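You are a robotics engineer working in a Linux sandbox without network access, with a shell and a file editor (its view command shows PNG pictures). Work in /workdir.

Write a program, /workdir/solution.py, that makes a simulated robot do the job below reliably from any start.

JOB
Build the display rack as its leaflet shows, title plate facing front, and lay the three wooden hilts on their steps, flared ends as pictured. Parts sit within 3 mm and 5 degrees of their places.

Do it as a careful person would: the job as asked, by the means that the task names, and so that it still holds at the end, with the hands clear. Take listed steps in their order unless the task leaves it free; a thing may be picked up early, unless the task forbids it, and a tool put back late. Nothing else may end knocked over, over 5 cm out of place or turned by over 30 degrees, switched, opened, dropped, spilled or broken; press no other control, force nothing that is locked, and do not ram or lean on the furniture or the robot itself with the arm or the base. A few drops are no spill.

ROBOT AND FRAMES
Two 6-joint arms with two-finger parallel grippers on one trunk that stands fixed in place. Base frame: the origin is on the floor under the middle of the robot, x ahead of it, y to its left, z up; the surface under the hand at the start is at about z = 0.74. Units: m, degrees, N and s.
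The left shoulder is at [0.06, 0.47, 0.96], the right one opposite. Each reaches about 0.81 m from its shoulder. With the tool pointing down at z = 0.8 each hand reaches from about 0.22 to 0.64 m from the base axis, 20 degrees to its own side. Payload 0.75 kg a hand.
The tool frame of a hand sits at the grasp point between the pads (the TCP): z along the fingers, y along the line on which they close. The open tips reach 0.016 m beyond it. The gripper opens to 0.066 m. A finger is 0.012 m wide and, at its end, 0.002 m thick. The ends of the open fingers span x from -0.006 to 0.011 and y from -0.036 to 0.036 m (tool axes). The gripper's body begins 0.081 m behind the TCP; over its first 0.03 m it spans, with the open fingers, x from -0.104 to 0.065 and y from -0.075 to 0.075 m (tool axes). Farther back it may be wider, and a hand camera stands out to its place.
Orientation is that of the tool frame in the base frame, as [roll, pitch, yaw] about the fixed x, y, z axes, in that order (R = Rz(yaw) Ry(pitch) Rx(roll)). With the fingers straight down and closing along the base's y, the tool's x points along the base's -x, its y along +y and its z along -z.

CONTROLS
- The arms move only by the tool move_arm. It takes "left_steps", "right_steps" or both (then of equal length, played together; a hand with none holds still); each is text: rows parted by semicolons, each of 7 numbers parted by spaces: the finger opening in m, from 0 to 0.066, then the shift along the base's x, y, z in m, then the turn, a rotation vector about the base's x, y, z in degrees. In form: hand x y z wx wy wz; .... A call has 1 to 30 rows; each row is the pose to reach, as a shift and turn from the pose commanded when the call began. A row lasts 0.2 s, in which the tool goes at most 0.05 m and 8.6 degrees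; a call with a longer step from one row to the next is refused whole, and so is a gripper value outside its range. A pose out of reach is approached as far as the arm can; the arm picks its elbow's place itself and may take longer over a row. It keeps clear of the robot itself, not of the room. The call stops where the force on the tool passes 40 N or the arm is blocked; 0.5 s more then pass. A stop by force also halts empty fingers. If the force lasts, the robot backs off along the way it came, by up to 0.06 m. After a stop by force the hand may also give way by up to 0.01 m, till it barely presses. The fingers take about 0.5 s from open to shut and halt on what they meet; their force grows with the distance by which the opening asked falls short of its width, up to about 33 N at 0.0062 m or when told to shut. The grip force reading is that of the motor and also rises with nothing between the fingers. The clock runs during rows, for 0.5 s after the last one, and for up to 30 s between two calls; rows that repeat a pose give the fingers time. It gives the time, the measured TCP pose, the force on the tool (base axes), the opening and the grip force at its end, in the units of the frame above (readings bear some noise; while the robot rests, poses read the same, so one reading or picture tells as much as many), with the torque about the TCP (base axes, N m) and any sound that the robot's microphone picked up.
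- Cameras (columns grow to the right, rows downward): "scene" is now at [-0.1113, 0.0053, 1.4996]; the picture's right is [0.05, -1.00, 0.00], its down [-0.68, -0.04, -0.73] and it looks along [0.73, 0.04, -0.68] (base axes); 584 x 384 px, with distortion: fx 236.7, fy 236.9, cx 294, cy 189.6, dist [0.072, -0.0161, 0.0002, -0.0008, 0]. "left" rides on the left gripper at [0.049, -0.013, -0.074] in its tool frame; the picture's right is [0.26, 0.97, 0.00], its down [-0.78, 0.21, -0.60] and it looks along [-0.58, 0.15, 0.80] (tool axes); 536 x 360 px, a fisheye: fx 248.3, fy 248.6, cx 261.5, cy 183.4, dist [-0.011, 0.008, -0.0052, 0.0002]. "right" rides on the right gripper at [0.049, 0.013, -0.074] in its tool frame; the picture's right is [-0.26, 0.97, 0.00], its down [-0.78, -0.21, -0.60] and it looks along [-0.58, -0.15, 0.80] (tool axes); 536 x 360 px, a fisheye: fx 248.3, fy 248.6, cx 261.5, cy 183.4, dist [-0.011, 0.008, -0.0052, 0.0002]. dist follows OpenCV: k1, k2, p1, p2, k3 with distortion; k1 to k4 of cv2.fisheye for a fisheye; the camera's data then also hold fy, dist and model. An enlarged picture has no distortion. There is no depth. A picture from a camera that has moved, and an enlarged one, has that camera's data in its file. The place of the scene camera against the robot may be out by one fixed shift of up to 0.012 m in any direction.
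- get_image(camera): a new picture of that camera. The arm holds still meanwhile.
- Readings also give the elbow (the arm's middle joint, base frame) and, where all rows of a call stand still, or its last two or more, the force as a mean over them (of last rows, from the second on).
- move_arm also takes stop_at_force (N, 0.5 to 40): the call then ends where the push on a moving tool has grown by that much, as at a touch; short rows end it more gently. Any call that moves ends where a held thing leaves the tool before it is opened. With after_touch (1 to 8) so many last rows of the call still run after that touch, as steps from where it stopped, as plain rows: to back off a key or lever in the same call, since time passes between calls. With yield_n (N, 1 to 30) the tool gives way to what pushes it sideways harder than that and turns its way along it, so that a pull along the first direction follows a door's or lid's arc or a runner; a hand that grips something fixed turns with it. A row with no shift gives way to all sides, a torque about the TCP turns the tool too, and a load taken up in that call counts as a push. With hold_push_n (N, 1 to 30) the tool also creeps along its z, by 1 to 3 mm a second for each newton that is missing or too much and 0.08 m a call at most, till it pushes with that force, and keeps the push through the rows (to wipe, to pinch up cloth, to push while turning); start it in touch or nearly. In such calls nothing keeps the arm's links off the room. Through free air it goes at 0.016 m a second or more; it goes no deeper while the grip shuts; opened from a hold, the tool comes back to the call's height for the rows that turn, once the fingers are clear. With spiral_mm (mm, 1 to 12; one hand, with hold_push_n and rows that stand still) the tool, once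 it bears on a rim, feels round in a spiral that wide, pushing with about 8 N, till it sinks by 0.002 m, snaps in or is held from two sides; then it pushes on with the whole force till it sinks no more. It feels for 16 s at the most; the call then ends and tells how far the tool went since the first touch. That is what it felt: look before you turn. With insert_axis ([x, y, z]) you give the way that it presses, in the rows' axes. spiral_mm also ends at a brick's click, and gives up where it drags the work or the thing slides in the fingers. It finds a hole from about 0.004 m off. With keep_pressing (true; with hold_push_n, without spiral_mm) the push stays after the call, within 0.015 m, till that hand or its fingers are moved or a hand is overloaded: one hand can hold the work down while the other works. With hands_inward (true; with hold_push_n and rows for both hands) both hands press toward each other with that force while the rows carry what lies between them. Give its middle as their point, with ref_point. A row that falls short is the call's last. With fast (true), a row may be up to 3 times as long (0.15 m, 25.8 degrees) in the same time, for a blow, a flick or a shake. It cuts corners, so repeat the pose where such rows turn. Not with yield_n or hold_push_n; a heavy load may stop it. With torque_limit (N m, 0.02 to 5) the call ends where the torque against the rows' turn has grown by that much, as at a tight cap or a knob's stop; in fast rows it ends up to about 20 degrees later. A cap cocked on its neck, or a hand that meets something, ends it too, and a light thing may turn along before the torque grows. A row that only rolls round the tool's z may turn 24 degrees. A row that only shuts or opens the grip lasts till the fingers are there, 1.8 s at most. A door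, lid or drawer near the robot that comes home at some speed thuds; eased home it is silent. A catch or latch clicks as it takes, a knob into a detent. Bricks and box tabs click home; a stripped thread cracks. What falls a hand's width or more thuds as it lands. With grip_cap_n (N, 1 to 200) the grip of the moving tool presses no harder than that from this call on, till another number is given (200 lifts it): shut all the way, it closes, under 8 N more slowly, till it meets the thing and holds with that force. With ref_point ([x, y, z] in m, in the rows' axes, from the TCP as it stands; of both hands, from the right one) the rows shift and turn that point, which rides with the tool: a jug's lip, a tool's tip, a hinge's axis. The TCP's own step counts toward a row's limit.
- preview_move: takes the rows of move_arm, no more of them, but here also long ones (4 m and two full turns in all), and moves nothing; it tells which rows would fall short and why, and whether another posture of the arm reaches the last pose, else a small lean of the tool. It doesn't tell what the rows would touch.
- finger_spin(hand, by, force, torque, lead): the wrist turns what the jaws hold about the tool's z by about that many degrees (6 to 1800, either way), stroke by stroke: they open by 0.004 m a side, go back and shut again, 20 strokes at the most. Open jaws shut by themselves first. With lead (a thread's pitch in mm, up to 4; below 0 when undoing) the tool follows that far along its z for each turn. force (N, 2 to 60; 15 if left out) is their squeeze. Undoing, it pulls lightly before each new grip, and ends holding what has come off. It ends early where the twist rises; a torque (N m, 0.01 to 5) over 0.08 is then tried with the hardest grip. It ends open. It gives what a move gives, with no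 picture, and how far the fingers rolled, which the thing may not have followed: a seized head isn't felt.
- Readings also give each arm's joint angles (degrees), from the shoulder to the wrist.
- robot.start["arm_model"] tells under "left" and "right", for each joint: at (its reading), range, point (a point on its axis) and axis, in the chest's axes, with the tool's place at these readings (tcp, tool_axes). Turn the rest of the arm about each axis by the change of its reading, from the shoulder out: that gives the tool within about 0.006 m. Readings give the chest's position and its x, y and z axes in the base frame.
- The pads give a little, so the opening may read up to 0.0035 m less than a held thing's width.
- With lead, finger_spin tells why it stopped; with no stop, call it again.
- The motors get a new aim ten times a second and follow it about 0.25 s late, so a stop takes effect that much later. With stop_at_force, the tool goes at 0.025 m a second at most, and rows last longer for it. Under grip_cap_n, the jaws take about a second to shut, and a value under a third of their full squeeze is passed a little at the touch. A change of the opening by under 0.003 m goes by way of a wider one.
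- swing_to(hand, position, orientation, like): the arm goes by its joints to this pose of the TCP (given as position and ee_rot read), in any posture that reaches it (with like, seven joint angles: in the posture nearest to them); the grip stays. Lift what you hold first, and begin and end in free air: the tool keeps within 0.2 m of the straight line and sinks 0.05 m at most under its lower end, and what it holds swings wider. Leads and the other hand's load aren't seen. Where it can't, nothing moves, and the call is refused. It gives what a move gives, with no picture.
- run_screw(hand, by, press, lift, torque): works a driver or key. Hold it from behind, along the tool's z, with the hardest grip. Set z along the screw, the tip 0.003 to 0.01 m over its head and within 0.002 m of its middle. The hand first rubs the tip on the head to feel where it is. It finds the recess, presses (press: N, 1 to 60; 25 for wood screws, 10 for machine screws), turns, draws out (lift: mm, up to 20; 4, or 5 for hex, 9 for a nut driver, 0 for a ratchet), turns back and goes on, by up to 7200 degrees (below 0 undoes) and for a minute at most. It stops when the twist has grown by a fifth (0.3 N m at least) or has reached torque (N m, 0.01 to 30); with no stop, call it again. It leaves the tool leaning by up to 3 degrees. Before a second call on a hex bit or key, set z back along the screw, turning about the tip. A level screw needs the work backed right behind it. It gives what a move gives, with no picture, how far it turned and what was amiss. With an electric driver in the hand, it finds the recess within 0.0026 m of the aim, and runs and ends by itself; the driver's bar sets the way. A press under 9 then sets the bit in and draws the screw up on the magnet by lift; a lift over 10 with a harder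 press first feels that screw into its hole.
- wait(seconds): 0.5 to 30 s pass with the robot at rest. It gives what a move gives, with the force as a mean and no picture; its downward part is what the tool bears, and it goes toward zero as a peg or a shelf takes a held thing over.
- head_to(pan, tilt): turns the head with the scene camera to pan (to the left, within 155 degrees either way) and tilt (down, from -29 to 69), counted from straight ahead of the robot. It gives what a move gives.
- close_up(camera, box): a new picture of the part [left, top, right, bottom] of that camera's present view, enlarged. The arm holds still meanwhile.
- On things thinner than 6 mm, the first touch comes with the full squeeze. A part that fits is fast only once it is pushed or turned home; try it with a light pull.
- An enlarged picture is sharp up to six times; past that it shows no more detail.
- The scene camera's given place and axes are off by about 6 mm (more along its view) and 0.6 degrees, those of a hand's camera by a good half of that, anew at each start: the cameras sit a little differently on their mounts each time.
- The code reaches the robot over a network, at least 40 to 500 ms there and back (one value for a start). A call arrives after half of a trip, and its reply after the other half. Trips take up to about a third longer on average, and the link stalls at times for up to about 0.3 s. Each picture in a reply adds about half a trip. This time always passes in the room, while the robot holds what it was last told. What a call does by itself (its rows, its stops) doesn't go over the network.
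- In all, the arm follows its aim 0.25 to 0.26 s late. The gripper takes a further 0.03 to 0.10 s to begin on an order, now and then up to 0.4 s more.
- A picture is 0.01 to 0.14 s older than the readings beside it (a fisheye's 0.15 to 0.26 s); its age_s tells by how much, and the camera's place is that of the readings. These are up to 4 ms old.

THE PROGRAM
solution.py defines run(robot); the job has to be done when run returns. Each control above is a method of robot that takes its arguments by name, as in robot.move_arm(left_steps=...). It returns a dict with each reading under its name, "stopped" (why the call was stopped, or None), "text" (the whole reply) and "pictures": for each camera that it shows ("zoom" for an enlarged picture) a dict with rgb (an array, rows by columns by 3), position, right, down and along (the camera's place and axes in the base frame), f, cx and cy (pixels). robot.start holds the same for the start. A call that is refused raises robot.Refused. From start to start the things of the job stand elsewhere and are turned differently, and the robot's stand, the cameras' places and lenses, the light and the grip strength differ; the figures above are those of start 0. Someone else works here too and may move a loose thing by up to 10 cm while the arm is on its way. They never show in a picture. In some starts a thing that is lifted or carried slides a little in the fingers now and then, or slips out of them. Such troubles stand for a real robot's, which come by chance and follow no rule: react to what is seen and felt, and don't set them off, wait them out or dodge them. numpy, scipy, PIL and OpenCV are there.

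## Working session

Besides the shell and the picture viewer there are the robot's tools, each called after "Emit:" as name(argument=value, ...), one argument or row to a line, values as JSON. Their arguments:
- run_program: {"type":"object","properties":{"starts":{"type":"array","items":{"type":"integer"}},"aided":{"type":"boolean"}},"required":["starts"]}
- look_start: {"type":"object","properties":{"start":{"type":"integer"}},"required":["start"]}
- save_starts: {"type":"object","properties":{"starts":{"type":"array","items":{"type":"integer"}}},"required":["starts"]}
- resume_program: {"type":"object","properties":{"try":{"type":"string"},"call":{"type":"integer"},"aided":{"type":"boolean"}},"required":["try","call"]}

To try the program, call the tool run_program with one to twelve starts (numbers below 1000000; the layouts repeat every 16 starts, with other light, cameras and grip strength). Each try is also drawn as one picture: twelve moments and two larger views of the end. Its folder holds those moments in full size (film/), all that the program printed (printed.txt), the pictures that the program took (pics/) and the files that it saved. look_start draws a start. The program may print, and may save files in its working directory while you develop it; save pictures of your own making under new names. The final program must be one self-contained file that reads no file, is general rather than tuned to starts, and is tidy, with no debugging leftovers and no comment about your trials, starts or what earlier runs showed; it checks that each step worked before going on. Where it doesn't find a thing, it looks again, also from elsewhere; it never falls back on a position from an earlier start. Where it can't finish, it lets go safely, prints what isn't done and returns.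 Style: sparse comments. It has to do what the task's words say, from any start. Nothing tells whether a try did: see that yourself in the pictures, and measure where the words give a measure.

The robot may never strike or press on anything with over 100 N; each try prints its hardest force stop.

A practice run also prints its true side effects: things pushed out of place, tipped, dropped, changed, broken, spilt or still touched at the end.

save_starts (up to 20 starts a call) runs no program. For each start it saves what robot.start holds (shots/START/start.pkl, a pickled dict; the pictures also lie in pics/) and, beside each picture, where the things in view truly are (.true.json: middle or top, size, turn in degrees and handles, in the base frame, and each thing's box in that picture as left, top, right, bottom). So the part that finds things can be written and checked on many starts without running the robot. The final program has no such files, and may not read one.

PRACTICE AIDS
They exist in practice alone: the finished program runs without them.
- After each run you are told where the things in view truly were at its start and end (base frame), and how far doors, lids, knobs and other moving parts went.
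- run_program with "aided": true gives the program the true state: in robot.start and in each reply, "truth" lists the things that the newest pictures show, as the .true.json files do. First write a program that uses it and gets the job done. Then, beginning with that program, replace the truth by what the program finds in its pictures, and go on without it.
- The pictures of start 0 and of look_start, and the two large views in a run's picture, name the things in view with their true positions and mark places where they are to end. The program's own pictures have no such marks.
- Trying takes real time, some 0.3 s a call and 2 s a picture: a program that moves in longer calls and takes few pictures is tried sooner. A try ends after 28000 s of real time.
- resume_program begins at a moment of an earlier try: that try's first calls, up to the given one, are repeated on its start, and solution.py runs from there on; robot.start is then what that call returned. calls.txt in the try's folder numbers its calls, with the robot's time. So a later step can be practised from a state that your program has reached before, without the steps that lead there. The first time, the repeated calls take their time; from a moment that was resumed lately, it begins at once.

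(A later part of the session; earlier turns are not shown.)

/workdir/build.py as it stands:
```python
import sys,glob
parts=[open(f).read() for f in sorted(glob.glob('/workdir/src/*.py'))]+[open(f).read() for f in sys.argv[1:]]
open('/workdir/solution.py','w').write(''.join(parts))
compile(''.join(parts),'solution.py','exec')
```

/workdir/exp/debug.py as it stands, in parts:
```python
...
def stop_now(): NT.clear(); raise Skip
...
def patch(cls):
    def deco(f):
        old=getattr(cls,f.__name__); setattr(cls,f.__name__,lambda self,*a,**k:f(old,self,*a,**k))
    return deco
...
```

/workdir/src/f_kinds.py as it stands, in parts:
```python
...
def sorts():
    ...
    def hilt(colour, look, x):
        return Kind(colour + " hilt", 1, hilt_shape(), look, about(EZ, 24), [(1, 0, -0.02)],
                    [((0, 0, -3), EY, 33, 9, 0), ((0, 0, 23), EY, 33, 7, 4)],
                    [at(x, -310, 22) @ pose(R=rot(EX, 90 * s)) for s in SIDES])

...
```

```bash
cd /workdir; ls runs | tr '\n' ' '; echo; cat exp/split.py exp/drop2.py mk.py; tail -4 tmp/smoke0.txt; df -h /workdir | tail -1; sed -n 1,200p exp/debug.py | head -120
```

```text
002_start1 003_start0 004_start14 004_start15 004_start2 004_start3 004_start5 004_start9 005_start0 006_start0 006_start20 007_start1 008_start1 009_start1 010_start1 011_start1 012_start1 013_start1 013_start10 013_start4 013_start8 014_start1 015_start16 015_start17 015_start18 015_start19 015_start20 015_start21 015_start23 015_start25 015_start27 015_start28 015_start30 015_start31 016_start32 016_start33 016_start36 016_start38 017_start32 017_start33 017_start36 017_start38 018_start33 018_start36 019_start32 020_start22 020_start29 020_start34 020_start48 021_start22 021_start29 021_start34 021_start48 022_start22 022_start29 022_start34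 022_start48 023_start22 023_start29 023_start34 023_start48 024_start3 025_start35 025_start37 025_start42 025_start44 026_start0 027_start43 027_start47 027_start53 027_start60 028_start49 028_start50 028_start54 028_start55 029_start51 029_start52 029_start56 029_start58 029_start59 029_start61 029_start62 029_start71 030_start52 030_start56 030_start59 030_start61 032_start25 032_start41 032_start57 032_start9 

FOCAL={9: 232.5, 25: 214.7, 41: 266.8, 57: 213.7}
@patch(Job)
def work(old,self):
    global SKIP
    n=min(FOCAL,key=lambda n:abs(FOCAL[n]-self.robot.start['pictures']['scene']['f'])); names=[g.name for g in self.goals]
    SKIP=names[5:] if n in(9,25) else names[2:5]
    old(self)

DROPS={'title plate':(-12,0)}; DROP=[]
@patch(Job)
def pick(old,self,arm,part,grasp,goal):
    DROP[:]=[goal.name] if goal.name in DROPS and not goal.engaged(part) else []
    try: old(self,arm,part,grasp,goal)
    finally: DROP.clear()
@patch(Job)
def move_by(old,self,arm,*shifts,**k):
    if DROP and arm.held and abs(shifts[0][2]-0.05)<1e-6:
        x,y=DROPS.pop(DROP[0]); s=self.robot.start['right_position'][1]*1e4%5/2-1
        old(self,arm,np.array([x*s*0.7,y*s,22])*MM); say(' FORCED DROP',self.robot.n); SUM.append('DROP'); arm.grip(arm.width+8); arm.grip(0)
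    return old(self,arm,*shifts,**k)
@patch(Job)
def achieve(old,self,goal):
    try: old(self,goal)
    except Done: pass
@patch(Job)
def review(old,self,goal):
    if goal.part: old(self,goal)
"""./py mk.py [stop=NAME] [resume=RUN:CALL] [extra files]: debug build"""
import sys,glob,pickle,base64,zlib
s=''.join(open(f).read() for f in sorted(glob.glob('/workdir/src/*.py')))+open('/workdir/exp/debug.py').read()
for a in sys.argv[1:]:
    if a.startswith('stop='): s+='\nSTOP_AFTER=%r\n'%a[5:]
    elif a.startswith('skip='): s+='\nSKIP=%r\n'%a[5:].split(',')
    elif a.startswith('maxt='): s+='\nMAXT=%s\n'%a[5:]
    elif a.startswith('resume='):
        R=[]
        for x in a[7:].split(','):
            run,call=x.split(':'); S=pickle.load(open('/workdir/runs/%s/states.pkl'%run,'rb')); t=[float(l.split()[1]) for l in open('/workdir/runs/%s/calls.txt'%run) if l.split()[0]==call][0]
            R.append(dict(start=S['start'],state=S[int(call)],call=int(call),time=t))
        s+='\nimport base64,zlib\nRESUME=pickle.loads(zlib.decompress(base64.b64decode(%r)))\n'%base64.b64encode(zlib.compress(pickle.dumps(R)))
    else: s+=open(a).read()
compile(s,'solution.py','exec'); open('/workdir/solution.py','w').write(s)
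red hilt          5.3s  28 R[tilt 30 az   90 camz -1.0 bend 87 w33 p[ 5  0 -6]] -> tilt 33 az   66 camz -0.9 bend 0.74 wrist 0.77 room 10.7
brown hilt        5.6s  28 R[tilt 45 az   90 camz -1.0 bend 124 w33 p[ 4  0 -7]] -> tilt 47 az   75 camz -0.9 bend 0.64 wrist 0.74 room 7.4
review []
sim 731.3000000000004 calls <function Wrap.__getattr__.<locals>.f at 0x7fd783252ac0> looks <function Wrap.__getattr__.<locals>.f at 0x7fd7832e25c0>
/dev/vda        252G  3.1G   79G   4% /


import pickle, time, traceback
np.set_printoptions(precision=2,suppress=True,linewidth=220)
RESUME=None; STOP_AFTER=None; MAXT=99; NT=[]
class Skip(BaseException): pass
def stop_now(): NT.clear(); raise Skip
LOG=[]; STATES={}; OUT=open('trace.txt','w')
def say(*a): print(*a,file=OUT,flush=True)
class Wrap:
    def __init__(s,r,n=0): s.r=r; s.start=r.start; s.Refused=r.Refused; s.n=n; s.t=0; s.pic=0
    def __getattr__(s,n):
        def f(**k):
            o=getattr(s.r,n)(**k); s.n+=1; s.t=o.get('time',s.t); s.last=o
            LOG.append((s.n,n,k,{a:b for a,b in o.items() if a not in('pictures','text')}))
            snd=[l for l in o['text'].split('\n') if 'sound' in l.lower() or 'hear' in l.lower()]
            if snd: say('   SOUND',s.n,snd)
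            return o
        return f
def overlay(view,marks,gain=1.3):
    im=np.ascontiguousarray((255*(view.rgb/255.)**(1/gain)).astype(np.uint8)[...,::-1])
    for m in marks:
        uv=view.project(apply(m.thing.world,m.P)); sup=getattr(m,'support',np.zeros(len(m)))
        for p,s in zip(uv,sup): cv2.circle(im,(int(p[0]*16),int(p[1]*16)),11,(0,255,0) if s>0.4 else (0,0,255),-1,cv2.LINE_AA,4)
    return im
def mmdeg(d): return np.r_[d[:3]*1000,np.degrees(d[3:])].round(1)
def diff(A,B): return np.r_[(B-A)[:3,3]*1000,np.degrees(logr(B[:3,:3]@A[:3,:3].T))]
def toolinfo(T): z=T[:3,2]; return 'tilt %2.0f az %4.0f camz %.1f'%(between(z,-EZ),np.degrees(np.arctan2(z[1],z[0])),(T@nominal_mount(1))[2,2])
def patch(cls):
    def deco(f):
        old=getattr(cls,f.__name__); setattr(cls,f.__name__,lambda self,*a,**k:f(old,self,*a,**k))
    return deco
@patch(Job)
def look(old,self,arm,parts=(),goal=None):
    hosts=goal.hosts if goal else []
    t=time.process_time(); rel=[p.T for p in parts]; hb=[h.world for h in hosts]; c0=arm.camera.T
    fit=old(self,arm,parts,goal); n=self.robot.n; V=fit.views
    Q=lambda *a:' '.join('%.2f/%d'%fit.quality(*a,view=v) for v in V)
    s='  look %d %s q%s cam %s'%(n,arm.name[0],Q(),mmdeg(offset(c0,arm.camera.T))[:3])
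    for p,T in zip(parts,rel): C=pose(p.kind.centre); s+=' | %s m%.2f %s %s'%(p.name,p.merit,Q(p),mmdeg(offset(T@C,p.T@C)))
    for h,T in zip(hosts,hb): s+=' | host %.2f/%d %s roll %.1f'%(*fit.quality(h),(h.T[:3,3]*1000).round(1),np.degrees(logr(h.T[:3,:3]))[0])
    if getattr(self,'watch',None): s+=' SHORT %.2f'%(self.watch[0].short(self.watch[1])*1000)
    say(s); cv2.imwrite('o_%04d.jpg'%n,np.hstack([np.pad(overlay(v,[m for m in fit.marks if m.view is v]),((0,max(w.size[1] for w in V)-v.size[1]),(0,0),(0,0))) for v in V]),[1,88])
    return fit
@patch(Job)
def close_on(old,self,arm,part,grasp):
    T=part.world@grasp.T; say(' close_on',self.robot.n,arm.name,part.name,toolinfo(T),'at',(apply(grasp.T,[0.003,0,0.013])*1000).round(),'w',grasp.width,'centre',(part.centre*1000).round(1))
    try: old(self,arm,part,grasp)
    finally: say('   closed',self.robot.n,'width %.1f'%arm.width,'off',diff(T,arm.tool.world))
@patch(Job)
def set_in(old,self,arm,goal):
    T=arm.tool_for(goal.world); q=arm.solve(T,0); self.goal=goal; self.pushes=0; self.tries=0
    say(' set_in',self.robot.n,goal.name,arm.name,toolinfo(T),None if q is None else np.degrees(q).round()); part=arm.held
    old(self,arm,goal); say('   result',diff(goal.world,part.world),'merit %.2f'%part.merit)
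    SUM.append('%d/%d'%(self.pushes,self.tries))
@patch(Arm)
def inch(old,self,point,targets,way):
    if self.held is None:
        loc=apply(inv(self.tool.world),point); due=old(self,point,targets,way); say('   prod inch',JOB[0].robot.n,'want %.2f got %s'%((targets[-1]-point)@way*1000,((apply(self.tool.world,loc)-point)*1000).round(2))); return due
    j=JOB[0]; g=j.goal; loc=apply(inv(self.held.world),point); due=old(self,point,targets,way); N=lambda p:g.error(shifted(g.world,p-apply(g.world,g.nose)))
    isnose=np.linalg.norm(loc-g.nose)<0.012
    e=g.error(self.held.world) if isnose else N(apply(self.held.world,loc)); ew=N(targets[-1]); ed=N(due); h=ew[0]-g.depth
    j.pushes+=len(targets)>2; j.tries+=abs(h-4.5)<0.3
    say('   %s %d h %.1f->%.1f aim %s plan %s err %s rot %s F %s'%('slide' if not isnose else 'PUSH' if h<0 else 'inch',j.robot.n,h,e[0]-g.depth,ew[1].round(1),(ed[1]-ew[1]).round(1),(e[1]-ew[1]).round(1),diff(g.world,self.held.world)[3:].round(1),np.round(j.robot.last[self.name+'_contact_force'])))
    return due
@patch(Arm)
def stir(old,self,*a):
    j=JOB[0]; g=j.goal; old(self,*a); e=g.error(self.held.world); SUM.append('s')
    say('   STIR %d h %.1f err %s F %s'%(j.robot.n,e[0]-g.depth,e[1].round(1),np.round(j.robot.last[self.name+'_contact_force'])))
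@patch(Job)
def press_home(old,self,arm,goal):
    r=old(self,arm,goal); say('   home',self.robot.n,r,diff(goal.world,arm.held.world),'w %.1f'%arm.width); return r
@patch(Job)
def look_at_held(old,self,arm,goal=None):
    p=arm.held; T=p.T; old(self,arm,goal); C=pose(p.kind.centre); d=mmdeg(offset(T@C,p.T@C))
    if np.abs(d).max()>1.5: say('    shifted in hand m%.2f'%p.merit,d)
@patch(Job)
def slide_home(old,self,arm,goal):
    r=old(self,arm,goal); say('   home',self.robot.n,r,diff(goal.world,arm.held.world),'w %.1f'%arm.width); return r
@patch(Job)
def push_home(old,self,goal,part):
    say(' nudge',self.robot.n,'short %.1f'%(goal.short(part)*1000)); SUM.append('N'); self.watch=(goal,part)
    try: old(self,goal,part)
    finally: self.watch=None
    say('   result',diff(goal.world,part.world))
@patch(Planner)
def prod(old,self,*a):
    r=old(self,*a); say('   prod',r[0].name,toolinfo(pose(R=r[1]))); return r
@patch(Planner)
def snatch(old,self,*a):
    r=old(self,*a); SUM.append('SNATCH'); say(' snatch',r and (r[0].name,r[2].width,toolinfo(r[1].world@r[2].T))); return r
@patch(Job)
def rake(old,self,arm,part,ends):
    say(' rake',self.robot.n,arm.name,toolinfo(ends[0]),(part.centre*1000).round()); SUM.append('RAKE'); old(self,arm,part,ends)
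@patch(Title)
def read(old,self,part,view):
    tex=lambda z:np.median(np.abs(np.diff(np.log(lookup(view.image,view.project(apply(part.world,np.array([np.linspace((-1.5,-26,z+d),(-1.5,26,z+d),45) for d in(-1.5,0,1.5)])*MM))).mean((0,2))+5))))
    say(' read %.3f %.3f'%(tex(19.5),tex(11))); SUM.append('read %.2f'%tex(19.5)); cv2.imwrite('o_%04d.jpg'%JOB[0].robot.n,view.rgb[...,::-1]); old(self,part,view)
@patch(Job)
def hand_over(old,self,giver,X,grasp): say(' hand_over',self.robot.n,(X[:3,3]*1000).round(),toolinfo(giver.tool_for(X))); SUM.append('H'); old(self,giver,X,grasp)
@patch(Job)
def inspect(old,self,goal,part): say(' inspect',self.robot.n,goal.name); old(self,goal,part); say('   result',diff(goal.world,part.world),'merit %.2f'%part.merit)
@patch(Job)
def put_down(old,self,*a): say(' put_down',self.robot.n); SUM.append('PUT'); old(self,*a)
@patch(Job)
def search(old,self,kind): say(' search',self.robot.n,kind.name); SUM.append('SEARCH'); old(self,kind)
@patch(Job)
def sight(old,self,arm,part):
    r=old(self,arm,part)
    if not r: say('   NOT AS EXPECTED',part.merit); SUM.append('moved')
    return r
@patch(Trouble)
def __init__(old,self,*a):
    old(self,*a)
    if JOB: say(' TROUBLE',JOB[0].robot.n,a[0][:100],[round(x.width,1) for x in JOB[0].arms.values()]); SUM.append('T'); NT.append(1)
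@patch(Job)
def recover(old,self,*a): (len(NT)>MAXT) and stop_now(); old(self,*a)
@patch(Bench)
def hunt(old,self,*a,**k):
    n=len(self.parts); t=time.process_time(); old(self,*a,**k)
```

```bash
cd /workdir; for r in 029_start51 025_start35; do grep -A14 'state [0-9]* brown hilt' runs/$r/trace.txt | grep -v '^  look' | cut -c1-170; grep -E 'result' runs/$r/trace.txt | tail -4; done; sed -n 120,200p exp/debug.py; sed -i 's/((0, 0, 23), EY, 33, 7, 4)/((0, 0, 23), EY, 33, 7, 2.5)/' src/f_kinds.py; ./py build.py; (./py tmp/sim.py 3 | tail -6 > tmp/s3.txt &) ; ./py tmp/sim.py 15 | tail -6; sleep 5; cat tmp/s3.txt
```

```text
-- state 858 brown hilt t=1649
 close_on 863 right brown hilt tilt 46 az   95 camz -1.0 at [-0. -4. -7.] w 33 centre [-122.1 -309.2   24.8]
   closed 867 width 28.7 off [ 0.02  0.18  0.36  0.06 -0.   -0.05]
-- state 870 brown hilt t=1670
 set_in 870 brown hilt right tilt 51 az   62 camz -0.8 [36. 64. 30. 29. 44. 99.]
    shifted in hand m0.45 [ 0.2  0.7  0.3 -1.7 -1.4 -0.3]
    shifted in hand m0.67 [ 0.8 -2.2  0.6 -0.5 -0.   0.2]
   PUSH 879 h -7.0->-7.2 aim [0. 0. 0.] plan [0. 0. 0.] err [0.4 0.6 0. ] rot [-0.4  0.1 -0.2] F [-2. -0.  2.]
   result [-0.09  0.38  0.05  0.08 -1.67 -0.08] merit 0.69
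 inspect 888 cream hilt
   result [-0.66  0.46  0.03  0.16 -2.52  0.2 ] merit 0.75
 inspect 893 red hilt
   result [-0.09  0.38  0.05  0.08 -1.67 -0.08] merit 0.69
   result [-0.66  0.46  0.03  0.16 -2.52  0.2 ] merit 0.75
   result [-0.41  0.04 -0.03  0.19  2.33 -0.01] merit 0.70
   result [ 0.14  0.3  -0.24  0.18  3.29 -0.08] merit 0.72
-- state 1215 brown hilt t=2369
 close_on 1220 right brown hilt tilt 47 az   96 camz -1.0 at [-0. -4. -7.] w 33 centre [-121.2 -309.    26.2]
   closed 1224 width 28.7 off [-0.48  0.5  -0.23  0.22  0.19  0.35]
-- state 1227 brown hilt t=2392
 set_in 1227 brown hilt right tilt 53 az   64 camz -0.8 [35. 63. 33. 35. 42. 93.]
   inch 1235 h 4.5->4.5 aim [-0.4 -0.7  0. ] plan [-0.  0.  0.] err [-0.7  1.8  0. ] rot [-0.2 -0.1 -0. ] F [-13. -10.  -0.]
   inch 1236 h 2.0->0.3 aim [-0.1 -0.2  0. ] plan [-0.3  0.5  0. ] err [-1.5  1.   0. ] rot [-0.1 -0.  -0.2] F [ 6.  4. -0.]
   PUSH 1237 h -4.5->0.0 aim [0. 0. 0.] plan [-0.4  0.7  0. ] err [-0.3  1.8  0. ] rot [ 0.2 -0.6 -0.3] F [2. 1. 2.]
   STIR 1238 h 0.1 err [0.4 2.1 0. ] F [17. 10. -4.]
   inch 1243 h 4.5->4.0 aim [-0.4 -0.7  0. ] plan [0. 0. 0.] err [-0.5  0.6  0. ] rot [ 0.2 -0.3 -0.2] F [5. 4. 1.]
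   inch 1244 h 2.0->0.4 aim [-0.1 -0.2  0. ] plan [-0.1  0.   0. ] err [-1.1  0.4  0. ] rot [ 0.1 -0.  -0.2] F [-10.  -6.   1.]
   PUSH 1245 h -4.5->-2.5 aim [0. 0. 0.] plan [-0.1  0.2  0. ] err [-0.2  0.8  0. ] rot [ 0.5 -0.7 -0.2] F [2. 1. 2.]
   STIR 1251 h -8.7 err [1.9 2.1 0. ] F [15.  9. -2.]
   result [ 0.78  6.76  1.13 -0.23 -1.61  0.11] merit 0.77
   result [ 0.7   0.18  0.64 -0.21  0.83 -0.19] merit 0.74
   result [ 0.78 -1.12  0.91 -0.32 -0.46 -0.37] merit 0.66
   result [ 0.95 -1.13  0.56 -0.29 -0.45  0.07] merit 0.73
    n=len(self.parts); t=time.process_time(); old(self,*a,**k)
    say('  hunt %.1fs'%(time.process_time()-t),[(p.name,round(float(p.merit),2),(p.centre*1000).round().astype(int).tolist(),round(between(p.world[:3,2],EZ))) for p in self.parts[n:]])
ARM=('rest','astray','base','mount','error','doubt','told','bias','way','aim','q','opening','width','mount_quality')
def snapshot(j):
    b=j.bench; fr=[None,b.plinth,j.arms[1].camera,j.arms[-1].camera]+b.parts
    return dict(parts=[(p.name,p.T,fr.index(p.parent),p.placed,getattr(p,'play',None)) for p in b.parts],plinth=b.plinth.T,head=(b.head.T,b.head.cov),
        whole=dict(f=b.whole.f[0],fy=b.whole.f[1],cx=b.whole.c[0],cy=b.whole.c[1],model=b.whole.model,dist=b.whole.k,shape=b.whole.rgb.shape),
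        arms={s:({k:copy.deepcopy(getattr(a,k)) for k in ARM},a.tool.T,fr.index(a.held)) for s,a in j.arms.items()},goals=[fr.index(g.part) if g.part in fr else 0 for g in j.goals])
def restore(j,st):
    b=j.bench; K={k.name:k for k in b.kinds}; b.parts=[Part(K[p[0]],p[1],FLAT) for p in st['parts']]; fr=[None,b.plinth,j.arms[1].camera,j.arms[-1].camera]+b.parts
    for p,d in zip(b.parts,st['parts']): p.parent,p.placed,p.play,p.merit=fr[d[2]],d[3],d[4],0.8
    b.plinth.T=st['plinth']; b.head=Frame(st['head'][0]); b.head.cov=st['head'][1]; b.whole=View(dict(st['whole'],rgb=np.zeros(st['whole']['shape'],np.uint8)),b.head)
    for s,(d,T,h) in st['arms'].items():
        a=j.arms[s]; a.__dict__.update(d); a.tool.T=T; a.held=fr[h]; a.place(a.q)
        for sd,f in zip(SIDES,a.fingers): f.T=at(0,sd*a.width/2,0)
    for g,i in zip(j.goals,st['goals']):
        g.part=fr[i]
        if g.part: g.part.play=g.play
@patch(Job)
def advance(old,self,goal):
    STATES[self.robot.n]=dict(snapshot(self),time=self.robot.t); pickle.dump(STATES,open('states.pkl','wb')); say('-- state',self.robot.n,goal.name,'t=%.0f'%self.robot.t); old(self,goal)
class Done(BaseException): pass
@patch(Job)
def achieve(old,self,goal):
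    if goal.part: return
    if goal.host.part is None or any(u.part is None for u in goal.uprights) or goal.name in SKIP: return
    SUM.clear(); NT.clear(); say('=====',goal.name,self.robot.n)
    try: old(self,goal)
    except (Skip,Trouble):
        SUM.append('FAILED'); FAILS.append(1)
        try: self.recover(goal,True)
        except (Skip,Trouble): raise Done
        raise Done
    finally: ALL.append('%s: %s'%(goal.name.replace(' saddle of step ','').replace('right','R').replace('left','L'),' '.join(SUM)))
    if STOP_AFTER and goal.name==STOP_AFTER: raise Done
SUM=[]; ALL=[]; JOB=[]; FAILS=[]; SKIP=()
@patch(Job)
def __init__(old,self,robot):
    if RESUME:
        keep=Arm.anchor,Arm.calibrate; Arm.anchor=lambda s:None; Arm.calibrate=lambda s,v:None; robot.start=RESUME['start']
    old(self,robot); JOB.append(self)
    if RESUME: Arm.anchor,Arm.calibrate=keep; restore(self,RESUME['state']); self.get_bearings=lambda:None
_run=run
def run(robot):
    global RESUME
    if RESUME: RESUME=min(RESUME,key=lambda r:abs(r['time']-robot.start['time']))
    robot=Wrap(robot,RESUME['call'] if RESUME else 0); t=time.time(); robot.t=robot.start['time']
    st=dict(robot.start); st['pictures']={k:dict(p,rgb=np.zeros((8,8,3),np.uint8)) for k,p in st.get('pictures',{}).items()}; STATES['start']=RESUME['start'] if RESUME else st
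    try: _run(robot)
    except Done: pass
    except Exception: say(traceback.format_exc()); print(traceback.format_exc()[-900:])
    finally:
        pickle.dump(LOG,open('log.pkl','wb')); print(' | '.join(ALL)); print('calls',robot.n,'sim %.0f real %.0f cpu %.0f'%(robot.t,time.time()-t,time.process_time()))
        if JOB: pickle.dump([(p.name,p.centre,p.world) for p in JOB[0].bench.parts],open('end.pkl','wb'))
title plate       1.6s  48 L[tilt 15 az  -90 camz -0.9 bend 70 w3 p[ 0  0 20]] -> tilt 15 az  -90 camz -0.9 bend 0.92 wrist 0.97 room 7.9
cream hilt        1.4s  32 R[tilt 30 az   90 camz -1.0 bend 96 w33 p[ 5  0 -6]] -> tilt 33 az   66 camz -0.9 bend 1.04 wrist 0.59 room 12.6
red hilt          1.3s  28 R[tilt 30 az   90 camz -1.0 bend 76 w33 p[ 5  0 -6]] -> tilt 33 az   66 camz -0.9 bend 0.74 wrist 0.80 room 10.7
brown hilt        1.4s  28 R[tilt 30 az   90 camz -1.0 bend 114 w33 p[ 5  0 -6]] -> tilt 41 az   49 camz -0.8 bend 0.68 wrist 0.65 room 5.0
review []
sim 896.6000000000006 calls 409 looks 146
title plate       2.0s  40 L[tilt 15 az  -90 camz -0.9 bend 58 w3 p[ 0  0 20]] -> tilt 15 az  -90 camz -0.9 bend 0.62 wrist 1.13 room 7.9
cream hilt        1.5s  32 R[tilt 30 az   90 camz -1.0 bend 83 w33 p[ 5  0 -6]] -> tilt 33 az   66 camz -0.9 bend 0.77 wrist 0.73 room 12.6
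red hilt          1.5s  28 R[tilt 30 az   90 camz -1.0 bend 59 w33 p[ 5  0 -6]] -> tilt 41 az   49 camz -0.8 bend 0.71 wrist 0.58 room 5.0
brown hilt        1.5s  28 R[tilt 45 az   90 camz -1.0 bend 103 w33 p[ 3  0 20]] -> tilt 52 az   63 camz -0.8 bend 0.61 wrist 0.66 room 2.3
review []
sim 843.6000000000005 calls 398 looks 142
e_arm.py:161: UserWarning: Gimbal lock detected. Setting third angle to zero since it is not possible to uniquely determine all angles.
e_arm.py:161: UserWarning: Gimbal lock detected. Setting third angle to zero since it is not possible to uniquely determine all angles.
```

```bash
cd /workdir; sed -i 's/((0, 0, 23), EY, 33, 7, 2.5)/((0, 0, 23), EY, 33, 7, 4)/' src/f_kinds.py; ./py build.py; (./py tmp/sim.py 1 2 4 5 6 7 > tmp/sa.txt 2>&1 &) ; ./py tmp/sim.py 8 10 11 12 13 14 9 > tmp/sb.txt 2>&1; cat tmp/sa.txt tmp/sb.txt | grep -E 'layout|^sim|FAIL|PUT|RAKE|w17|w25|w26|!!|room (-|0\.|1\.)|: the|: no' | cut -c1-330
```

```text
== layout 1
sim 735.4000000000002 calls 357 looks 130
== layout 2
sim 894.6000000000008 calls 410 looks 146
== layout 4
sim 855.2000000000006 calls 398 looks 142
== layout 5
sim 943.4000000000002 calls 419 looks 146
== layout 6
right peg         5.0s  56 L[tilt 30 az   91 camz -0.4 bend 86 w15 p[ 0  0 52]] -> tilt 30 az  -90 camz -0.4 bend 0.64 wrist 1.04 room 0.3
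sim 683.2000000000005 calls 339 looks 126
== layout 7
sim 861.2000000000002 calls 389 looks 138
== layout 8
sim 806.6000000000006 calls 382 looks 138
== layout 10
sim 757.6 calls 359 looks 130
== layout 11
brown hilt        1.6s  28 R[tilt 45 az   90 camz -1.0 bend 113 w33 p[ 4  0 -7]] -> tilt 52 az   63 camz -0.8 bend 0.52 wrist 0.59 room 0.8
sim 798.0000000000005 calls 381 looks 138
== layout 12
sim 883.2000000000005 calls 403 looks 142
== layout 13
sim 726.9999999999999 calls 354 looks 130
== layout 14
sim 840.2000000000004 calls 396 looks 142
== layout 9
rail             22.8s 218 RAKE tilt 44 az   12 camz -0.2 [ 169. -279.   14.] bend [31, 50] room 10.4 PUT [ 158. -362.    7.] R[tilt 21 az   -4 camz -0.9 bend 28 w25 p[-79  -1   2]] L[tilt 83 az  -99 camz -0.6 bend 91 w24 p[-28   0   0]] R[tilt 65 az  108 camz -0.9 bend 76 w26 p[27  1 -2]] -> tilt 38 az   50 camz -0.5 bend 0.64 
left peg          3.8s  51 L[tilt 75 az   -8 camz 0.4 bend 102 w11 p[ 0  1 36]] -> tilt 75 az  -60 camz 0.4 bend 0.75 wrist 0.60 room 0.7
sim 1100.6000000000004 calls 478 looks 164
```

```bash
cd /workdir; sed -n '/layout 9/,$p' tmp/sb.txt | cut -c1-560; grep -h -A3 'set_in.*right peg' runs/028_start54/trace.txt runs/023_start22/trace.txt | grep set_in; grep -A6 'layout 6' tmp/sa.txt | cut -c1-250
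```

```text
== layout 9
right upright     2.4s  79 L[tilt 45 az    0 camz -0.2 bend 51 w19 p[43  0 69]] R[tilt 18 az   50 camz -0.9 bend 73 w19 p[-49   0  14]] -> tilt 45 az   -0 camz -1.0 bend 1.15 wrist 0.61 room 8.8
left upright      0.7s  40 L[tilt 45 az    0 camz -0.2 bend 58 w19 p[-14   0  24]] -> tilt 45 az   -0 camz -0.2 bend 0.42 wrist 0.90 room 18.7
rail             22.8s 218 RAKE tilt 44 az   12 camz -0.2 [ 169. -279.   14.] bend [31, 50] room 10.4 PUT [ 158. -362.    7.] R[tilt 21 az   -4 camz -0.9 bend 28 w25 p[-79  -1   2]] L[tilt 83 az  -99 camz -0.6 bend 91 w24 p[-28   0   0]] R[tilt 65 az  108 camz -0.9 bend 76 w26 p[27  1 -2]] -> tilt 38 az   50 camz -0.5 bend 0.64 wrist 0.72 room 9.1 R[tilt 38 az   50 camz -0.5 bend 44 w26 p[-58  -1  -2]] -> tilt 39 az   52 camz -0.4 bend 0.71 wrist 0.69 room 17.9
right peg         5.7s  81 L[tilt 45 az   41 camz -1.0 bend 92 w15 p[ 0 -1 52]] R[tilt 70 az  105 camz 0.2 bend 84 w11 p[ 1  1 36]] -> tilt 90 az   60 camz 0.6 bend 0.96 wrist 0.98 room 2.0
left peg          3.8s  51 L[tilt 75 az   -8 camz 0.4 bend 102 w11 p[ 0  1 36]] -> tilt 75 az  -60 camz 0.4 bend 0.75 wrist 0.60 room 0.7
right saddle 3    2.7s  42 R[tilt 45 az   20 camz -1.0 bend 68 w16 p[14  0  7]] -> tilt 45 az   -0 camz -1.0 bend 0.66 wrist 0.80 room 3.1
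right saddle 2    3.2s  73 L[tilt  0 az   77 camz -0.8 bend 64 w20 p[-18   5  10]] R[tilt 51 az  114 camz -0.7 bend 69 w16 p[14  0  7]] -> tilt 30 az   -0 camz -1.0 bend 0.70 wrist 0.94 room 3.1
right saddle 1    1.9s  51 R[tilt 30 az   92 camz -1.0 bend 25 w16 p[-14   0   7]] -> tilt 30 az   -0 camz -1.0 bend 1.02 wrist 0.78 room 3.0
left saddle 3    10.3s 129 L[tilt  3 az  -81 camz -0.8 bend 64 w16 p[-14   0   7]] R[tilt 82 az   82 camz -0.4 bend 99 w16 p[14  0  7]] L[tilt 74 az  -77 camz -0.6 bend 104 w16 p[-14   0   7]] -> tilt 75 az    0 camz 0.4 bend 0.47 wrist 0.81 room 3.1
left saddle 2     5.4s  50 L[tilt 45 az  -29 camz -1.0 bend 30 w22 p[-14   0   7]] -> tilt 45 az    0 camz -1.0 bend 0.45 wrist 0.94 room 3.0
left saddle 1     5.6s 123 L[tilt 45 az   36 camz -0.2 bend 64 w22 p[-17   4  10]] R[tilt 70 az  102 camz -0.8 bend 87 w42 p[ 0  0 10]] L[tilt 55 az -102 camz -0.6 bend 81 w16 p[-14   0   7]] -> tilt 45 az    0 camz -1.0 bend 0.63 wrist 0.85 room 3.2
title plate       2.2s  50 R[tilt 30 az   90 camz -1.0 bend 60 w3 p[ 0 27 19]] -> tilt 30 az   90 camz -1.0 bend 0.59 wrist 1.00 room 6.0
cream hilt        1.3s  32 R[tilt 15 az   90 camz -0.9 bend 68 w33 p[ 6  0 -5]] -> tilt 33 az   28 camz -0.7 bend 0.79 wrist 0.68 room 19.9
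red hilt          1.8s  28 R[tilt 33 az   66 camz -0.9 bend 59 w33 p[ 5  1 -6]] -> tilt 41 az   49 camz -0.8 bend 0.63 wrist 0.65 room 5.0
brown hilt        1.8s  28 R[tilt 15 az   90 camz -0.9 bend 91 w33 p[ 4  0 22]] -> tilt 47 az   21 camz -0.5 bend 0.48 wrist 0.67 room 2.4
review []
sim 1100.6000000000004 calls 478 looks 164
 set_in 274 right peg right tilt 90 az   75 camz 0.6 [  35.   51.   98.  134.   67. -163.]
 set_in 235 right peg right tilt 45 az   91 camz -1.0 [36. 43. 79. 56. 44. 84.]
 set_in 268 right peg right tilt 51 az   90 camz -1.0 [34. 43. 83. 68. 43. 71.]
== layout 6
right upright     1.5s  36 L[tilt 45 az   -0 camz -1.0 bend 115 w19 p[ 9  0 37]] -> tilt 45 az    0 camz -1.0 bend 1.03 wrist 0.92 room 19.4
left upright      0.8s  38 L[tilt  0 az   94 camz -0.8 bend 88 w19 p[ 8  0 37]] -> tilt  0 az  -37 camz -0.8 bend 1.16 wrist 1.10 room 30.0
rail              7.5s 112 R[tilt 30 az   90 camz -0.4 bend 79 w24 p[28  0  0]] -> tilt 28 az   90 camz -0.4 bend 1.01 wrist 0.88 room 10.3 R[tilt 13 az   90 camz -0.6 bend 52 w24 p[-60   0   0]] -> tilt 15 az   90 camz -0.6 bend 0.83 wrist 1.09 room
right peg         5.0s  56 L[tilt 30 az   91 camz -0.4 bend 86 w15 p[ 0  0 52]] -> tilt 30 az  -90 camz -0.4 bend 0.64 wrist 1.04 room 0.3
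left peg          2.1s  42 L[tilt 45 az   44 camz -1.0 bend 83 w11 p[ 0  1 36]] -> tilt 45 az  -90 camz -1.0 bend 1.51 wrist 0.85 room 5.0
right saddle 3    2.5s  38 L[tilt 30 az  147 camz -1.0 bend 106 w42 p[ 0  0 10]] -> tilt 30 az  -90 camz -1.0 bend 0.78 wrist 1.02 room 4.2
```

```bash
cd /workdir; cat tmp/src_before_l/*.py > solution.py; STOP='left peg' ./py tmp/sim.py 6 2>&1 | grep peg | cut -c1-250; ./py build.py; cat > exp/far.py <<'E'

CAP={}
@patch(Job)
def work(old,self):
    global SKIP
    SKIP=['right saddle of step 2','right saddle of step 1','left saddle of step 1','title plate','cream hilt','red hilt']
    old(self)
@patch(Job)
def advance(old,self,goal):
    CAP[goal.name]=CAP.get(goal.name,0)+1
    if CAP[goal.name]>(16 if goal.name=='rail' else 8): stop_now()
    old(self,goal)
@patch(Job)
def achieve(old,self,goal):
    try: old(self,goal)
    except Done: pass
@patch(Job)
def review(old,self,goal):
    if goal.part: old(self,goal)
E
./py mk.py maxt=3 exp/far.py
```

```text
right peg         5.8s  56 L[tilt 30 az   91 camz -0.4 bend 86 w15 p[ 0  0 52]] -> tilt 30 az  -90 camz -0.4 bend 0.64 wrist 1.04 room 0.3
left peg          2.7s  42 L[tilt 45 az   44 camz -1.0 bend 83 w11 p[ 0  1 36]] -> tilt 45 az  -90 camz -1.0 bend 1.51 wrist 0.85 room 5.0
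```

Emit:
run_program(
  starts=[9,25],
  aided=true,
)

```text
start 9: the program ran to its end; ended at 2240 s after 1111 calls; force stops 0; side effects: none; picture: runs/033_start9/film.png
truly, at the start (base frame, m): stepped upright middle [0.663, 0.175, 0.805], turned -90.0 degrees; stepped upright middle [0.663, 0.245, 0.805], turned -90.0 degrees; oak tie rail middle [0.79, -0.409, 0.759], turned -77.0 degrees; locking peg middle [0.468, 0.267, 0.782], turned 71.0 degrees; locking peg middle [0.492, 0.16, 0.782], turned -173.0 degrees; hilt saddle middle [0.656, 0.421, 0.748], turned 91.0 degrees; hilt saddle middle [0.585, 0.409, 0.748], turned -114.0 degrees; hilt saddle middle [0.465, 0.08, 0.767], turned 2.0 degrees; hilt saddle middle [0.45, 0.028, 0.767], turned 110.0 degrees; hilt saddle middle [0.454, 0.143, 0.768], turned 9.0 degrees; hilt saddle middle [0.779, 0.294, 0.767], turned -138.0 degrees; brass title plate middle [0.453, -0.04, 0.767], turned -90.0 degrees; cream wooden hilt middle [0.558, -0.35, 0.774], turned -90.0 degrees; red wooden hilt middle [0.633, -0.35, 0.774], turned -90.0 degrees; brown wooden hilt middle [0.483, -0.35, 0.774], turned -90.0 degrees; walnut plinth middle [0.605, -0.04, 0.761], turned -90.0 degrees
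truly, at the end (base frame, m): stepped upright middle [0.619, 0.03, 0.808], turned -90.0 degrees; stepped upright middle [0.619, -0.11, 0.808], turned -90.0 degrees; oak tie rail middle [0.666, -0.04, 0.817], turned -90.0 degrees; locking peg middle [0.666, -0.131, 0.834], turned -79.0 degrees; locking peg middle [0.487, 0.27, 0.782], turned -152.0 degrees; hilt saddle middle [0.656, 0.421, 0.748], turned 91.0 degrees; hilt saddle middle [0.669, 0.03, 0.866], turned 90.0 degrees; hilt saddle middle [0.619, 0.03, 0.835], turned 90.0 degrees; hilt saddle middle [0.669, -0.11, 0.865], turned 88.0 degrees; hilt saddle middle [0.456, 0.143, 0.768], turned 15.0 degrees; hilt saddle middle [0.779, 0.294, 0.767], turned -138.0 degrees; brass title plate middle [0.453, -0.04, 0.767], turned -90.0 degrees; cream wooden hilt middle [0.558, -0.35, 0.774], turned -90.0 degrees; red wooden hilt middle [0.633, -0.35, 0.774], turned -90.0 degrees; brown wooden hilt middle [0.678, -0.047, 0.891], turned -98.0 degrees
left peg: the peg wasn't caught
brown hilt: the brown hilt doesn't come down on its saddles
brown hilt: no brown hilt is to be found
brown hilt: no brown hilt is to be found
brown hilt: no brown hilt is to be found
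The rack is built.
R upR: H s s 1/1 | L upR: H H 1/1 | rail: SNATCH RAKE SEARCH H H s 1/1 s s 2/2 N | R peg: H s s s s 3/4 | L peg: H T H H H H H H FAILED PUT | R3: s 1/1 | L3: H H H H H H s s 2/3 | L2: s s 2/2 | brown hilt: T 0/0 SEARCH T SEARCH T SEARCH T FAILED
calls 1111 sim 2240 real 2980 cpu 406

start 25: the program ran to its end; ended at 1559 s after 929 calls; force stops 0; side effects: none; picture: runs/033_start25/film.png
truly, at the start (base frame, m): stepped upright middle [0.663, 0.175, 0.805], turned -90.0 degrees; stepped upright middle [0.663, 0.245, 0.805], turned -90.0 degrees; oak tie rail middle [0.79, -0.409, 0.759], turned -77.0 degrees; locking peg middle [0.468, 0.267, 0.782], turned 71.0 degrees; locking peg middle [0.492, 0.16, 0.782], turned -173.0 degrees; hilt saddle middle [0.656, 0.421, 0.748], turned 91.0 degrees; hilt saddle middle [0.585, 0.409, 0.748], turned -114.0 degrees; hilt saddle middle [0.465, 0.08, 0.767], turned 2.0 degrees; hilt saddle middle [0.45, 0.028, 0.767], turned 110.0 degrees; hilt saddle middle [0.454, 0.143, 0.768], turned 9.0 degrees; hilt saddle middle [0.779, 0.294, 0.767], turned -138.0 degrees; brass title plate middle [0.453, -0.04, 0.767], turned -90.0 degrees; cream wooden hilt middle [0.558, -0.35, 0.774], turned -90.0 degrees; red wooden hilt middle [0.633, -0.35, 0.774], turned -90.0 degrees; brown wooden hilt middle [0.483, -0.35, 0.774], turned -90.0 degrees; walnut plinth middle [0.605, -0.04, 0.761], turned -90.0 degrees
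truly, at the end (base frame, m): stepped upright middle [0.618, 0.03, 0.808], turned -90.0 degrees; stepped upright middle [0.618, -0.11, 0.808], turned -90.0 degrees; oak tie rail middle [0.665, -0.04, 0.817], turned 90.0 degrees; locking peg middle [0.665, -0.131, 0.834], turned -88.0 degrees; locking peg middle [0.665, 0.051, 0.834], turned 101.0 degrees; hilt saddle middle [0.656, 0.421, 0.748], turned 91.0 degrees; hilt saddle middle [0.668, 0.03, 0.865], turned 90.0 degrees; hilt saddle middle [0.618, 0.03, 0.835], turned 90.0 degrees; hilt saddle middle [0.668, -0.11, 0.865], turned 90.0 degrees; hilt saddle middle [0.455, 0.143, 0.768], turned 14.0 degrees; hilt saddle middle [0.779, 0.294, 0.767], turned -138.0 degrees; brass title plate middle [0.453, -0.04, 0.767], turned -90.0 degrees; cream wooden hilt middle [0.558, -0.35, 0.774], turned -90.0 degrees; red wooden hilt middle [0.633, -0.35, 0.774], turned -90.0 degrees; brown wooden hilt middle [0.668, -0.039, 0.886], turned -90.0 degrees
rail: the rail wasn't caught
right peg: the peg wasn't caught
right peg: the peg wasn't caught
right peg: the peg wasn't caught
left saddle of step 3: the saddle wasn't caught
left saddle of step 2: the right arm doesn't reach the place
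The rack is built.
R upR: H s 1/1 | L upR: s s 3/4 | rail: SNATCH RAKE SEARCH SNATCH RAKE SEARCH SNATCH T SNATCH moved SEARCH SNATCH PUT SEARCH H H H H s 2/2 s s s 2/2 N | R peg: H T H T PUT SEARCH H T H s 1/1 | L peg: s 1/1 | R3: 1/1 | L3: T H H H H s s 2/2 | L2: H T H s 1/1 | brown hilt: 0/0
calls 929 sim 1558 real 2335 cpu 306
```

```bash
cd /workdir; sed -n '/===== left peg/,/===== right saddle of step 3/p' runs/033_start9/trace.txt | grep -vE '^  look' | cut -c1-150; sed -n '/===== brown hilt/,$p' runs/033_start9/trace.txt | cut -c1-210 | head -60
```

```text
===== left peg 454
-- state 454 left peg t=747
 close_on 461 left peg tilt 75 az   -8 camz 0.4 at [ 1. -0. 36.] w 11.3 centre [-111.8  200.2   29.9]
   closed 465 width 11.7 off [ 0.57 -1.12  0.54  0.16 -0.12 -0.34]
-- state 468 left peg t=782
 hand_over 468 [-263.   56.  112.] tilt 64 az -121 camz -0.1
 TROUBLE 478 the peg wasn't caught [28.8, 11.7]
-- state 478 left peg t=808
 hand_over 478 [-264.   55.  110.] tilt 63 az -121 camz -0.1
 close_on 487 right peg tilt 66 az  117 camz 0.2 at [-0.  0. 52.] w 14.8 centre [-248.    38.1  134.7]
   closed 491 width 13.2 off [ 1.42  0.02  0.03  0.03 -0.08 -0.16]
-- state 496 left peg t=840
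 hand_over 496 [-274.   55.  120.] tilt 70 az  120 camz 0.1
 close_on 502 left peg tilt 68 az -124 camz -0.2 at [ 1. -0. 36.] w 11.3 centre [-250.    41.8  135.8]
   closed 506 width 11.6 off [ 1.49  0.02 -0.58 -0.04 -0.02  0.33]
    shifted in hand m0.56 [-0.9 -0.1  0.5 -0.   1.6  0. ]
-- state 511 left peg t=864
 hand_over 511 [-273.   55.  119.] tilt 68 az -124 camz -0.2
 close_on 517 right peg tilt 69 az  119 camz 0.1 at [-0.  0. 52.] w 14.8 centre [-252.4   41.9  137.4]
   closed 521 width 12.9 off [-0.4   0.03 -0.37 -0.04 -0.05  0.02]
-- state 526 left peg t=887
 hand_over 526 [-274.   54.  120.] tilt 71 az  120 camz 0.1
 close_on 532 left peg tilt 69 az -124 camz -0.2 at [ 1. -0. 36.] w 11.3 centre [-249.4   40.9  135.5]
   prod inch 536 want 0.45 got [-1.81 -1.3  -0.11]
   closed 537 width 11.7 off [ 0.31 -1.75 -0.63  0.21  0.4   0.3 ]
    shifted in hand m0.53 [-1.1 -0.   0.6  0.   1.6  0. ]
-- state 542 left peg t=911
 hand_over 542 [-273.   56.  120.] tilt 68 az -124 camz -0.2
 close_on 548 right peg tilt 70 az  119 camz 0.1 at [-0.  0. 52.] w 14.8 centre [-250.4   43.7  137.4]
   closed 552 width 13.1 off [ 1.06 -0.13  1.26  0.1  -0.1  -0.2 ]
-- state 557 left peg t=935
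 hand_over 557 [-274.   55.  119.] tilt 71 az  120 camz 0.1
 close_on 563 left peg tilt 69 az -124 camz -0.2 at [ 1. -0. 36.] w 11.3 centre [-248.2   41.5  136. ]
   closed 567 width 11.8 off [ 1.92 -0.31  0.46 -0.22 -0.22  0.24]
 put_down 572
===== right saddle of step 3 578
===== brown hilt 821
-- state 821 brown hilt t=1390
  look 825 r q0.66/253 cam [-0.   0.7 -0.7] | brown hilt m0.66 0.66/139 [-0.1  4.  -0.2  1.8 -0.4  3.1]
  look 827 r q0.58/200 cam [-0.1  1.2  0.9] | brown hilt m0.58 0.58/150 [-0.6 -0.2 -0.  -0.4  0.1 -0. ]
 close_on 827 right brown hilt tilt 46 az   87 camz -1.0 at [-0. -4. -7.] w 33 centre [-122.1 -309.7   25.6]
   closed 831 width 28.9 off [ 1.03  1.57  0.31  0.04 -0.37  0.24]
  look 834 r q0.77/310 cam [0.6 0.6 0. ] | brown hilt m0.77 0.77/131 [-0.  -1.1 -0.9 -0.8 -0.3 -0. ]
-- state 834 brown hilt t=1417
 set_in 834 brown hilt right tilt 60 az   56 camz -0.6 [29. 59. 45. 54. 28. 66.]
  look 838 r q0.78/636 0.76/758 0.71/951 cam [ 1.2 -0.3  0.3] | brown hilt m0.73 0.76/134 0.69/69 0.71/84 [ 0.2 -0.5  0.2 -0.4 -0.2  0.1] | host 0.81/172 [-0.4 -0.  -0.1] roll -0.0
  look 842 r q0.76/554 0.77/646 0.69/837 cam [0.6 0.4 0.5] | brown hilt m0.72 0.76/133 0.74/71 0.63/88 [-0.1  0.3 -0.1  0.2 -0.  -0.1] | host 0.77/142 [-0.3  0.1 -0.1] roll -0.0
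   PUSH 843 h -7.0->-8.7 aim [0. 0. 0.] plan [ 0.4 -2.4  0. ] err [-0.6 -2.7  0. ] rot [-0.2  0.5 -0.2] F [-7. -3.  2.]
  look 846 r q0.74/537 0.77/626 0.68/811 cam [0.4 0.3 0.5] | brown hilt m0.67 0.69/131 0.67/67 0.62/85 [ 0.  -0.1  0.1  0.   0.   0. ] | host 0.78/140 [-0.2  0.1 -0.1] roll -0.0
   PUSH 847 h -7.0->-8.6 aim [0. 0. 0.] plan [-1.1 -0.6  0. ] err [-0.1 -1.9  0. ] rot [-0.2  0.5 -0.7] F [-7. -4.  2.]
  look 850 r q0.73/528 0.76/634 0.65/808 cam [-0.   0.5  1. ] | brown hilt m0.66 0.70/131 0.65/68 0.62/83 [-0.   0.1 -0.   0.2  0.1 -0. ] | host 0.70/137 [ 0.2  0.6 -0.1] roll -0.0
   PUSH 851 h -7.0->-2.9 aim [0. 0. 0.] plan [-0.  0.  0.] err [1.2 1.  0. ] rot [-0.1  0.4 -0.6] F [-12.  -7.   2.]
  look 854 r q0.75/553 0.76/656 0.70/832 cam [-0.  -0.3 -0.2] | brown hilt m0.70 0.73/131 0.65/71 0.67/85 [ 0.1 -0.2 -0.   0.1  0.1  0. ] | host 0.77/147 [-0.2  0.2 -0.1] roll -0.0
   PUSH 855 h -7.0->-4.4 aim [0. 0. 0.] plan [0.  0.7 0. ] err [0.3 2.5 0. ] rot [ 0.   0.6 -0.5] F [6. 2. 0.]
  look 858 r q0.75/545 0.76/646 0.69/828 cam [0.2 0.6 0.5] | brown hilt m0.69 0.72/131 0.68/69 0.67/86 [-0.   0.1 -0.   0.  -0.  -0. ] | host 0.77/147 [-0.2  0.2 -0.1] roll -0.0
   PUSH 859 h -7.0->-4.8 aim [0. 0. 0.] plan [-0.4  1.5  0. ] err [0.1 2.6 0. ] rot [ 0.   0.6 -0.5] F [ 4.  2. -0.]
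  look 862 r q0.75/546 0.76/648 0.69/824 cam [0.1 0.3 0.5] | brown hilt m0.69 0.72/131 0.65/71 0.66/86 [-0. -0.  0.  0.  0.  0.] | host 0.78/147 [-0.2  0.2 -0.1] roll -0.0
   PUSH 863 h -7.0->-8.2 aim [0. 0. 0.] plan [-0.5  1.7  0. ] err [-0.6  2.   0. ] rot [-0.1  0.7 -0.5] F [ 7.  3. -2.]
  look 866 r q0.75/540 0.76/639 0.68/811 cam [0.2 0.3 0.3] | brown hilt m0.69 0.74/131 0.67/71 0.63/83 [ 0.1 -0.1 -0.  -0.  -0.   0. ] | host 0.78/140 [-0.2  0.2 -0.1] roll -0.0
   PUSH 867 h -7.0->-8.7 aim [0. 0. 0.] plan [-0.4  1.4  0. ] err [-0.8  1.9  0. ] rot [-0.4  0.7 -0.5] F [-5. -2. -1.]
  look 870 r q0.76/539 0.76/635 0.68/808 cam [0.4 0.3 0.3] | brown hilt m0.69 0.74/131 0.66/67 0.63/82 [-0.  -0.   0.   0.1  0.1  0. ] | host 0.78/139 [-0.3  0.2 -0.1] roll -0.0
   PUSH 871 h -7.0->-5.8 aim [0. 0. 0.] plan [-0.6  1.5  0. ] err [-0.4  2.2  0. ] rot [-0.4  0.9 -0.4] F [-7. -4. -1.]
  look 874 r q0.75/541 0.76/643 0.69/824 cam [0.4 0.3 0.2] | brown hilt m0.67 0.72/131 0.63/69 0.64/87 [-0.1  0.   0.  -0.  -0.   0. ] | host 0.77/142 [-0.2  0.2 -0.1] roll -0.0
   PUSH 875 h -7.0->-0.4 aim [0. 0. 0.] plan [0.  1.7 0. ] err [0.6 3.4 0. ] rot [-0.2  0.4 -0.3] F [-12.  -6.   2.]
  look 878 r q0.76/561 0.76/673 0.69/846 cam [0.6 0.4 0.3] | brown hilt m0.69 0.74/131 0.66/69 0.65/85 [-0.   0.  -0.   0.1  0.1  0. ] | host 0.77/140 [-0.3  0.3 -0.1] roll -0.0
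 TROUBLE 878 the brown hilt doesn't come down on its saddles [28.9, 24.9]
-- state 878 brown hilt t=1454
 set_in 878 brown hilt right tilt 60 az   55 camz -0.6 [29. 59. 46. 54. 27. 65.]
  look 882 r q0.78/601 0.76/774 0.71/953 cam [0.3 0.7 0.6] | brown hilt m0.74 0.78/131 0.72/68 0.70/77 [-0.   0.  -0.1 -0.1 -0.1 -0. ] | host 0.79/157 [-0.4  0.2 -0.1] roll -0.0
  look 886 r q0.76/563 0.77/679 0.70/865 cam [0.4 0.2 0.3] | brown hilt m0.71 0.74/131 0.72/70 0.67/86 [ 0.1 -0.   0.   0.  -0.  -0. ] | host 0.75/142 [-0.3  0.3 -0.1] roll -0.0
   PUSH 887 h -7.0->-8.5 aim [0. 0. 0.] plan [0.1 0.1 0. ] err [-0.4  0.3  0. ] rot [ 0.  -0.2 -0.2] F [3. 1. 1.]
  look 890 r q0.75/523 0.76/638 0.69/811 cam [0.2 0.3 0.6] | brown hilt m0.66 0.69/131 0.68/70 0.61/84 [ 0.1 -0.1  0.1 -0.1 -0.2 -0. ] | host 0.77/133 [-0.2  0.3 -0.1] roll -0.0
  look 896 r q0.62/532 0.71/751 0.66/874 cam [-0.4  0.3  0.2] | brown hilt m0.17 0.16/134 0.15/88 0.20/88 [-4.  -0.9  0.2  0.4  0.4 -0. ] | host 0.83/182 [-0.3  0.3 -0.1] roll -0.0
   result [-3.74 -0.25 -0.99  0.23 -0.15  0.05] merit 0.17
 inspect 896 brown hilt
  look 901 l q0.64/883 0.70/867 0.74/753 cam [0.2 0.1 0.2] | brown hilt m0.21 0.20/108 0.23/131 0.20/72 [ 1.1 -2.5 -3.6 -3.2 -3.1 -0.7] | host 0.86/164 [-0.2  0.3 -0.1] roll -0.0
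   result [-2.63  3.36 -3.47 -3.01  0.54 -3.08] merit 0.21
 search 901 brown hilt
  hunt 5.5s []
  hunt 7.7s []
  hunt 19.5s []
  look 909 r q0.78/1003 cam [ 1.1 -1.  -1. ]
  hunt 0.1s []
  look 913 l q0.74/857 cam [-0.8 -0.6 -1.3]
  hunt 0.1s []
  look 918 r q0.54/751 cam [0.8 0.3 0.2]
  hunt 0.1s []
  look 923 l q0.68/694 cam [ 0.8 -2.4  0.1]
  hunt 0.2s []
  look 927 r q0.75/390 cam [ 1.5  0.5 -0.6]
  hunt 0.2s []
  look 930 l q0.77/515 cam [ 1.4 -1.2 -1.6]
  hunt 0.1s []
  look 934 r q0.77/438 cam [ 2.4  1.  -1.3]
  hunt 0.2s []
  look 936 r q0.63/531 cam [ 1.5 -0.7  0.6]
```

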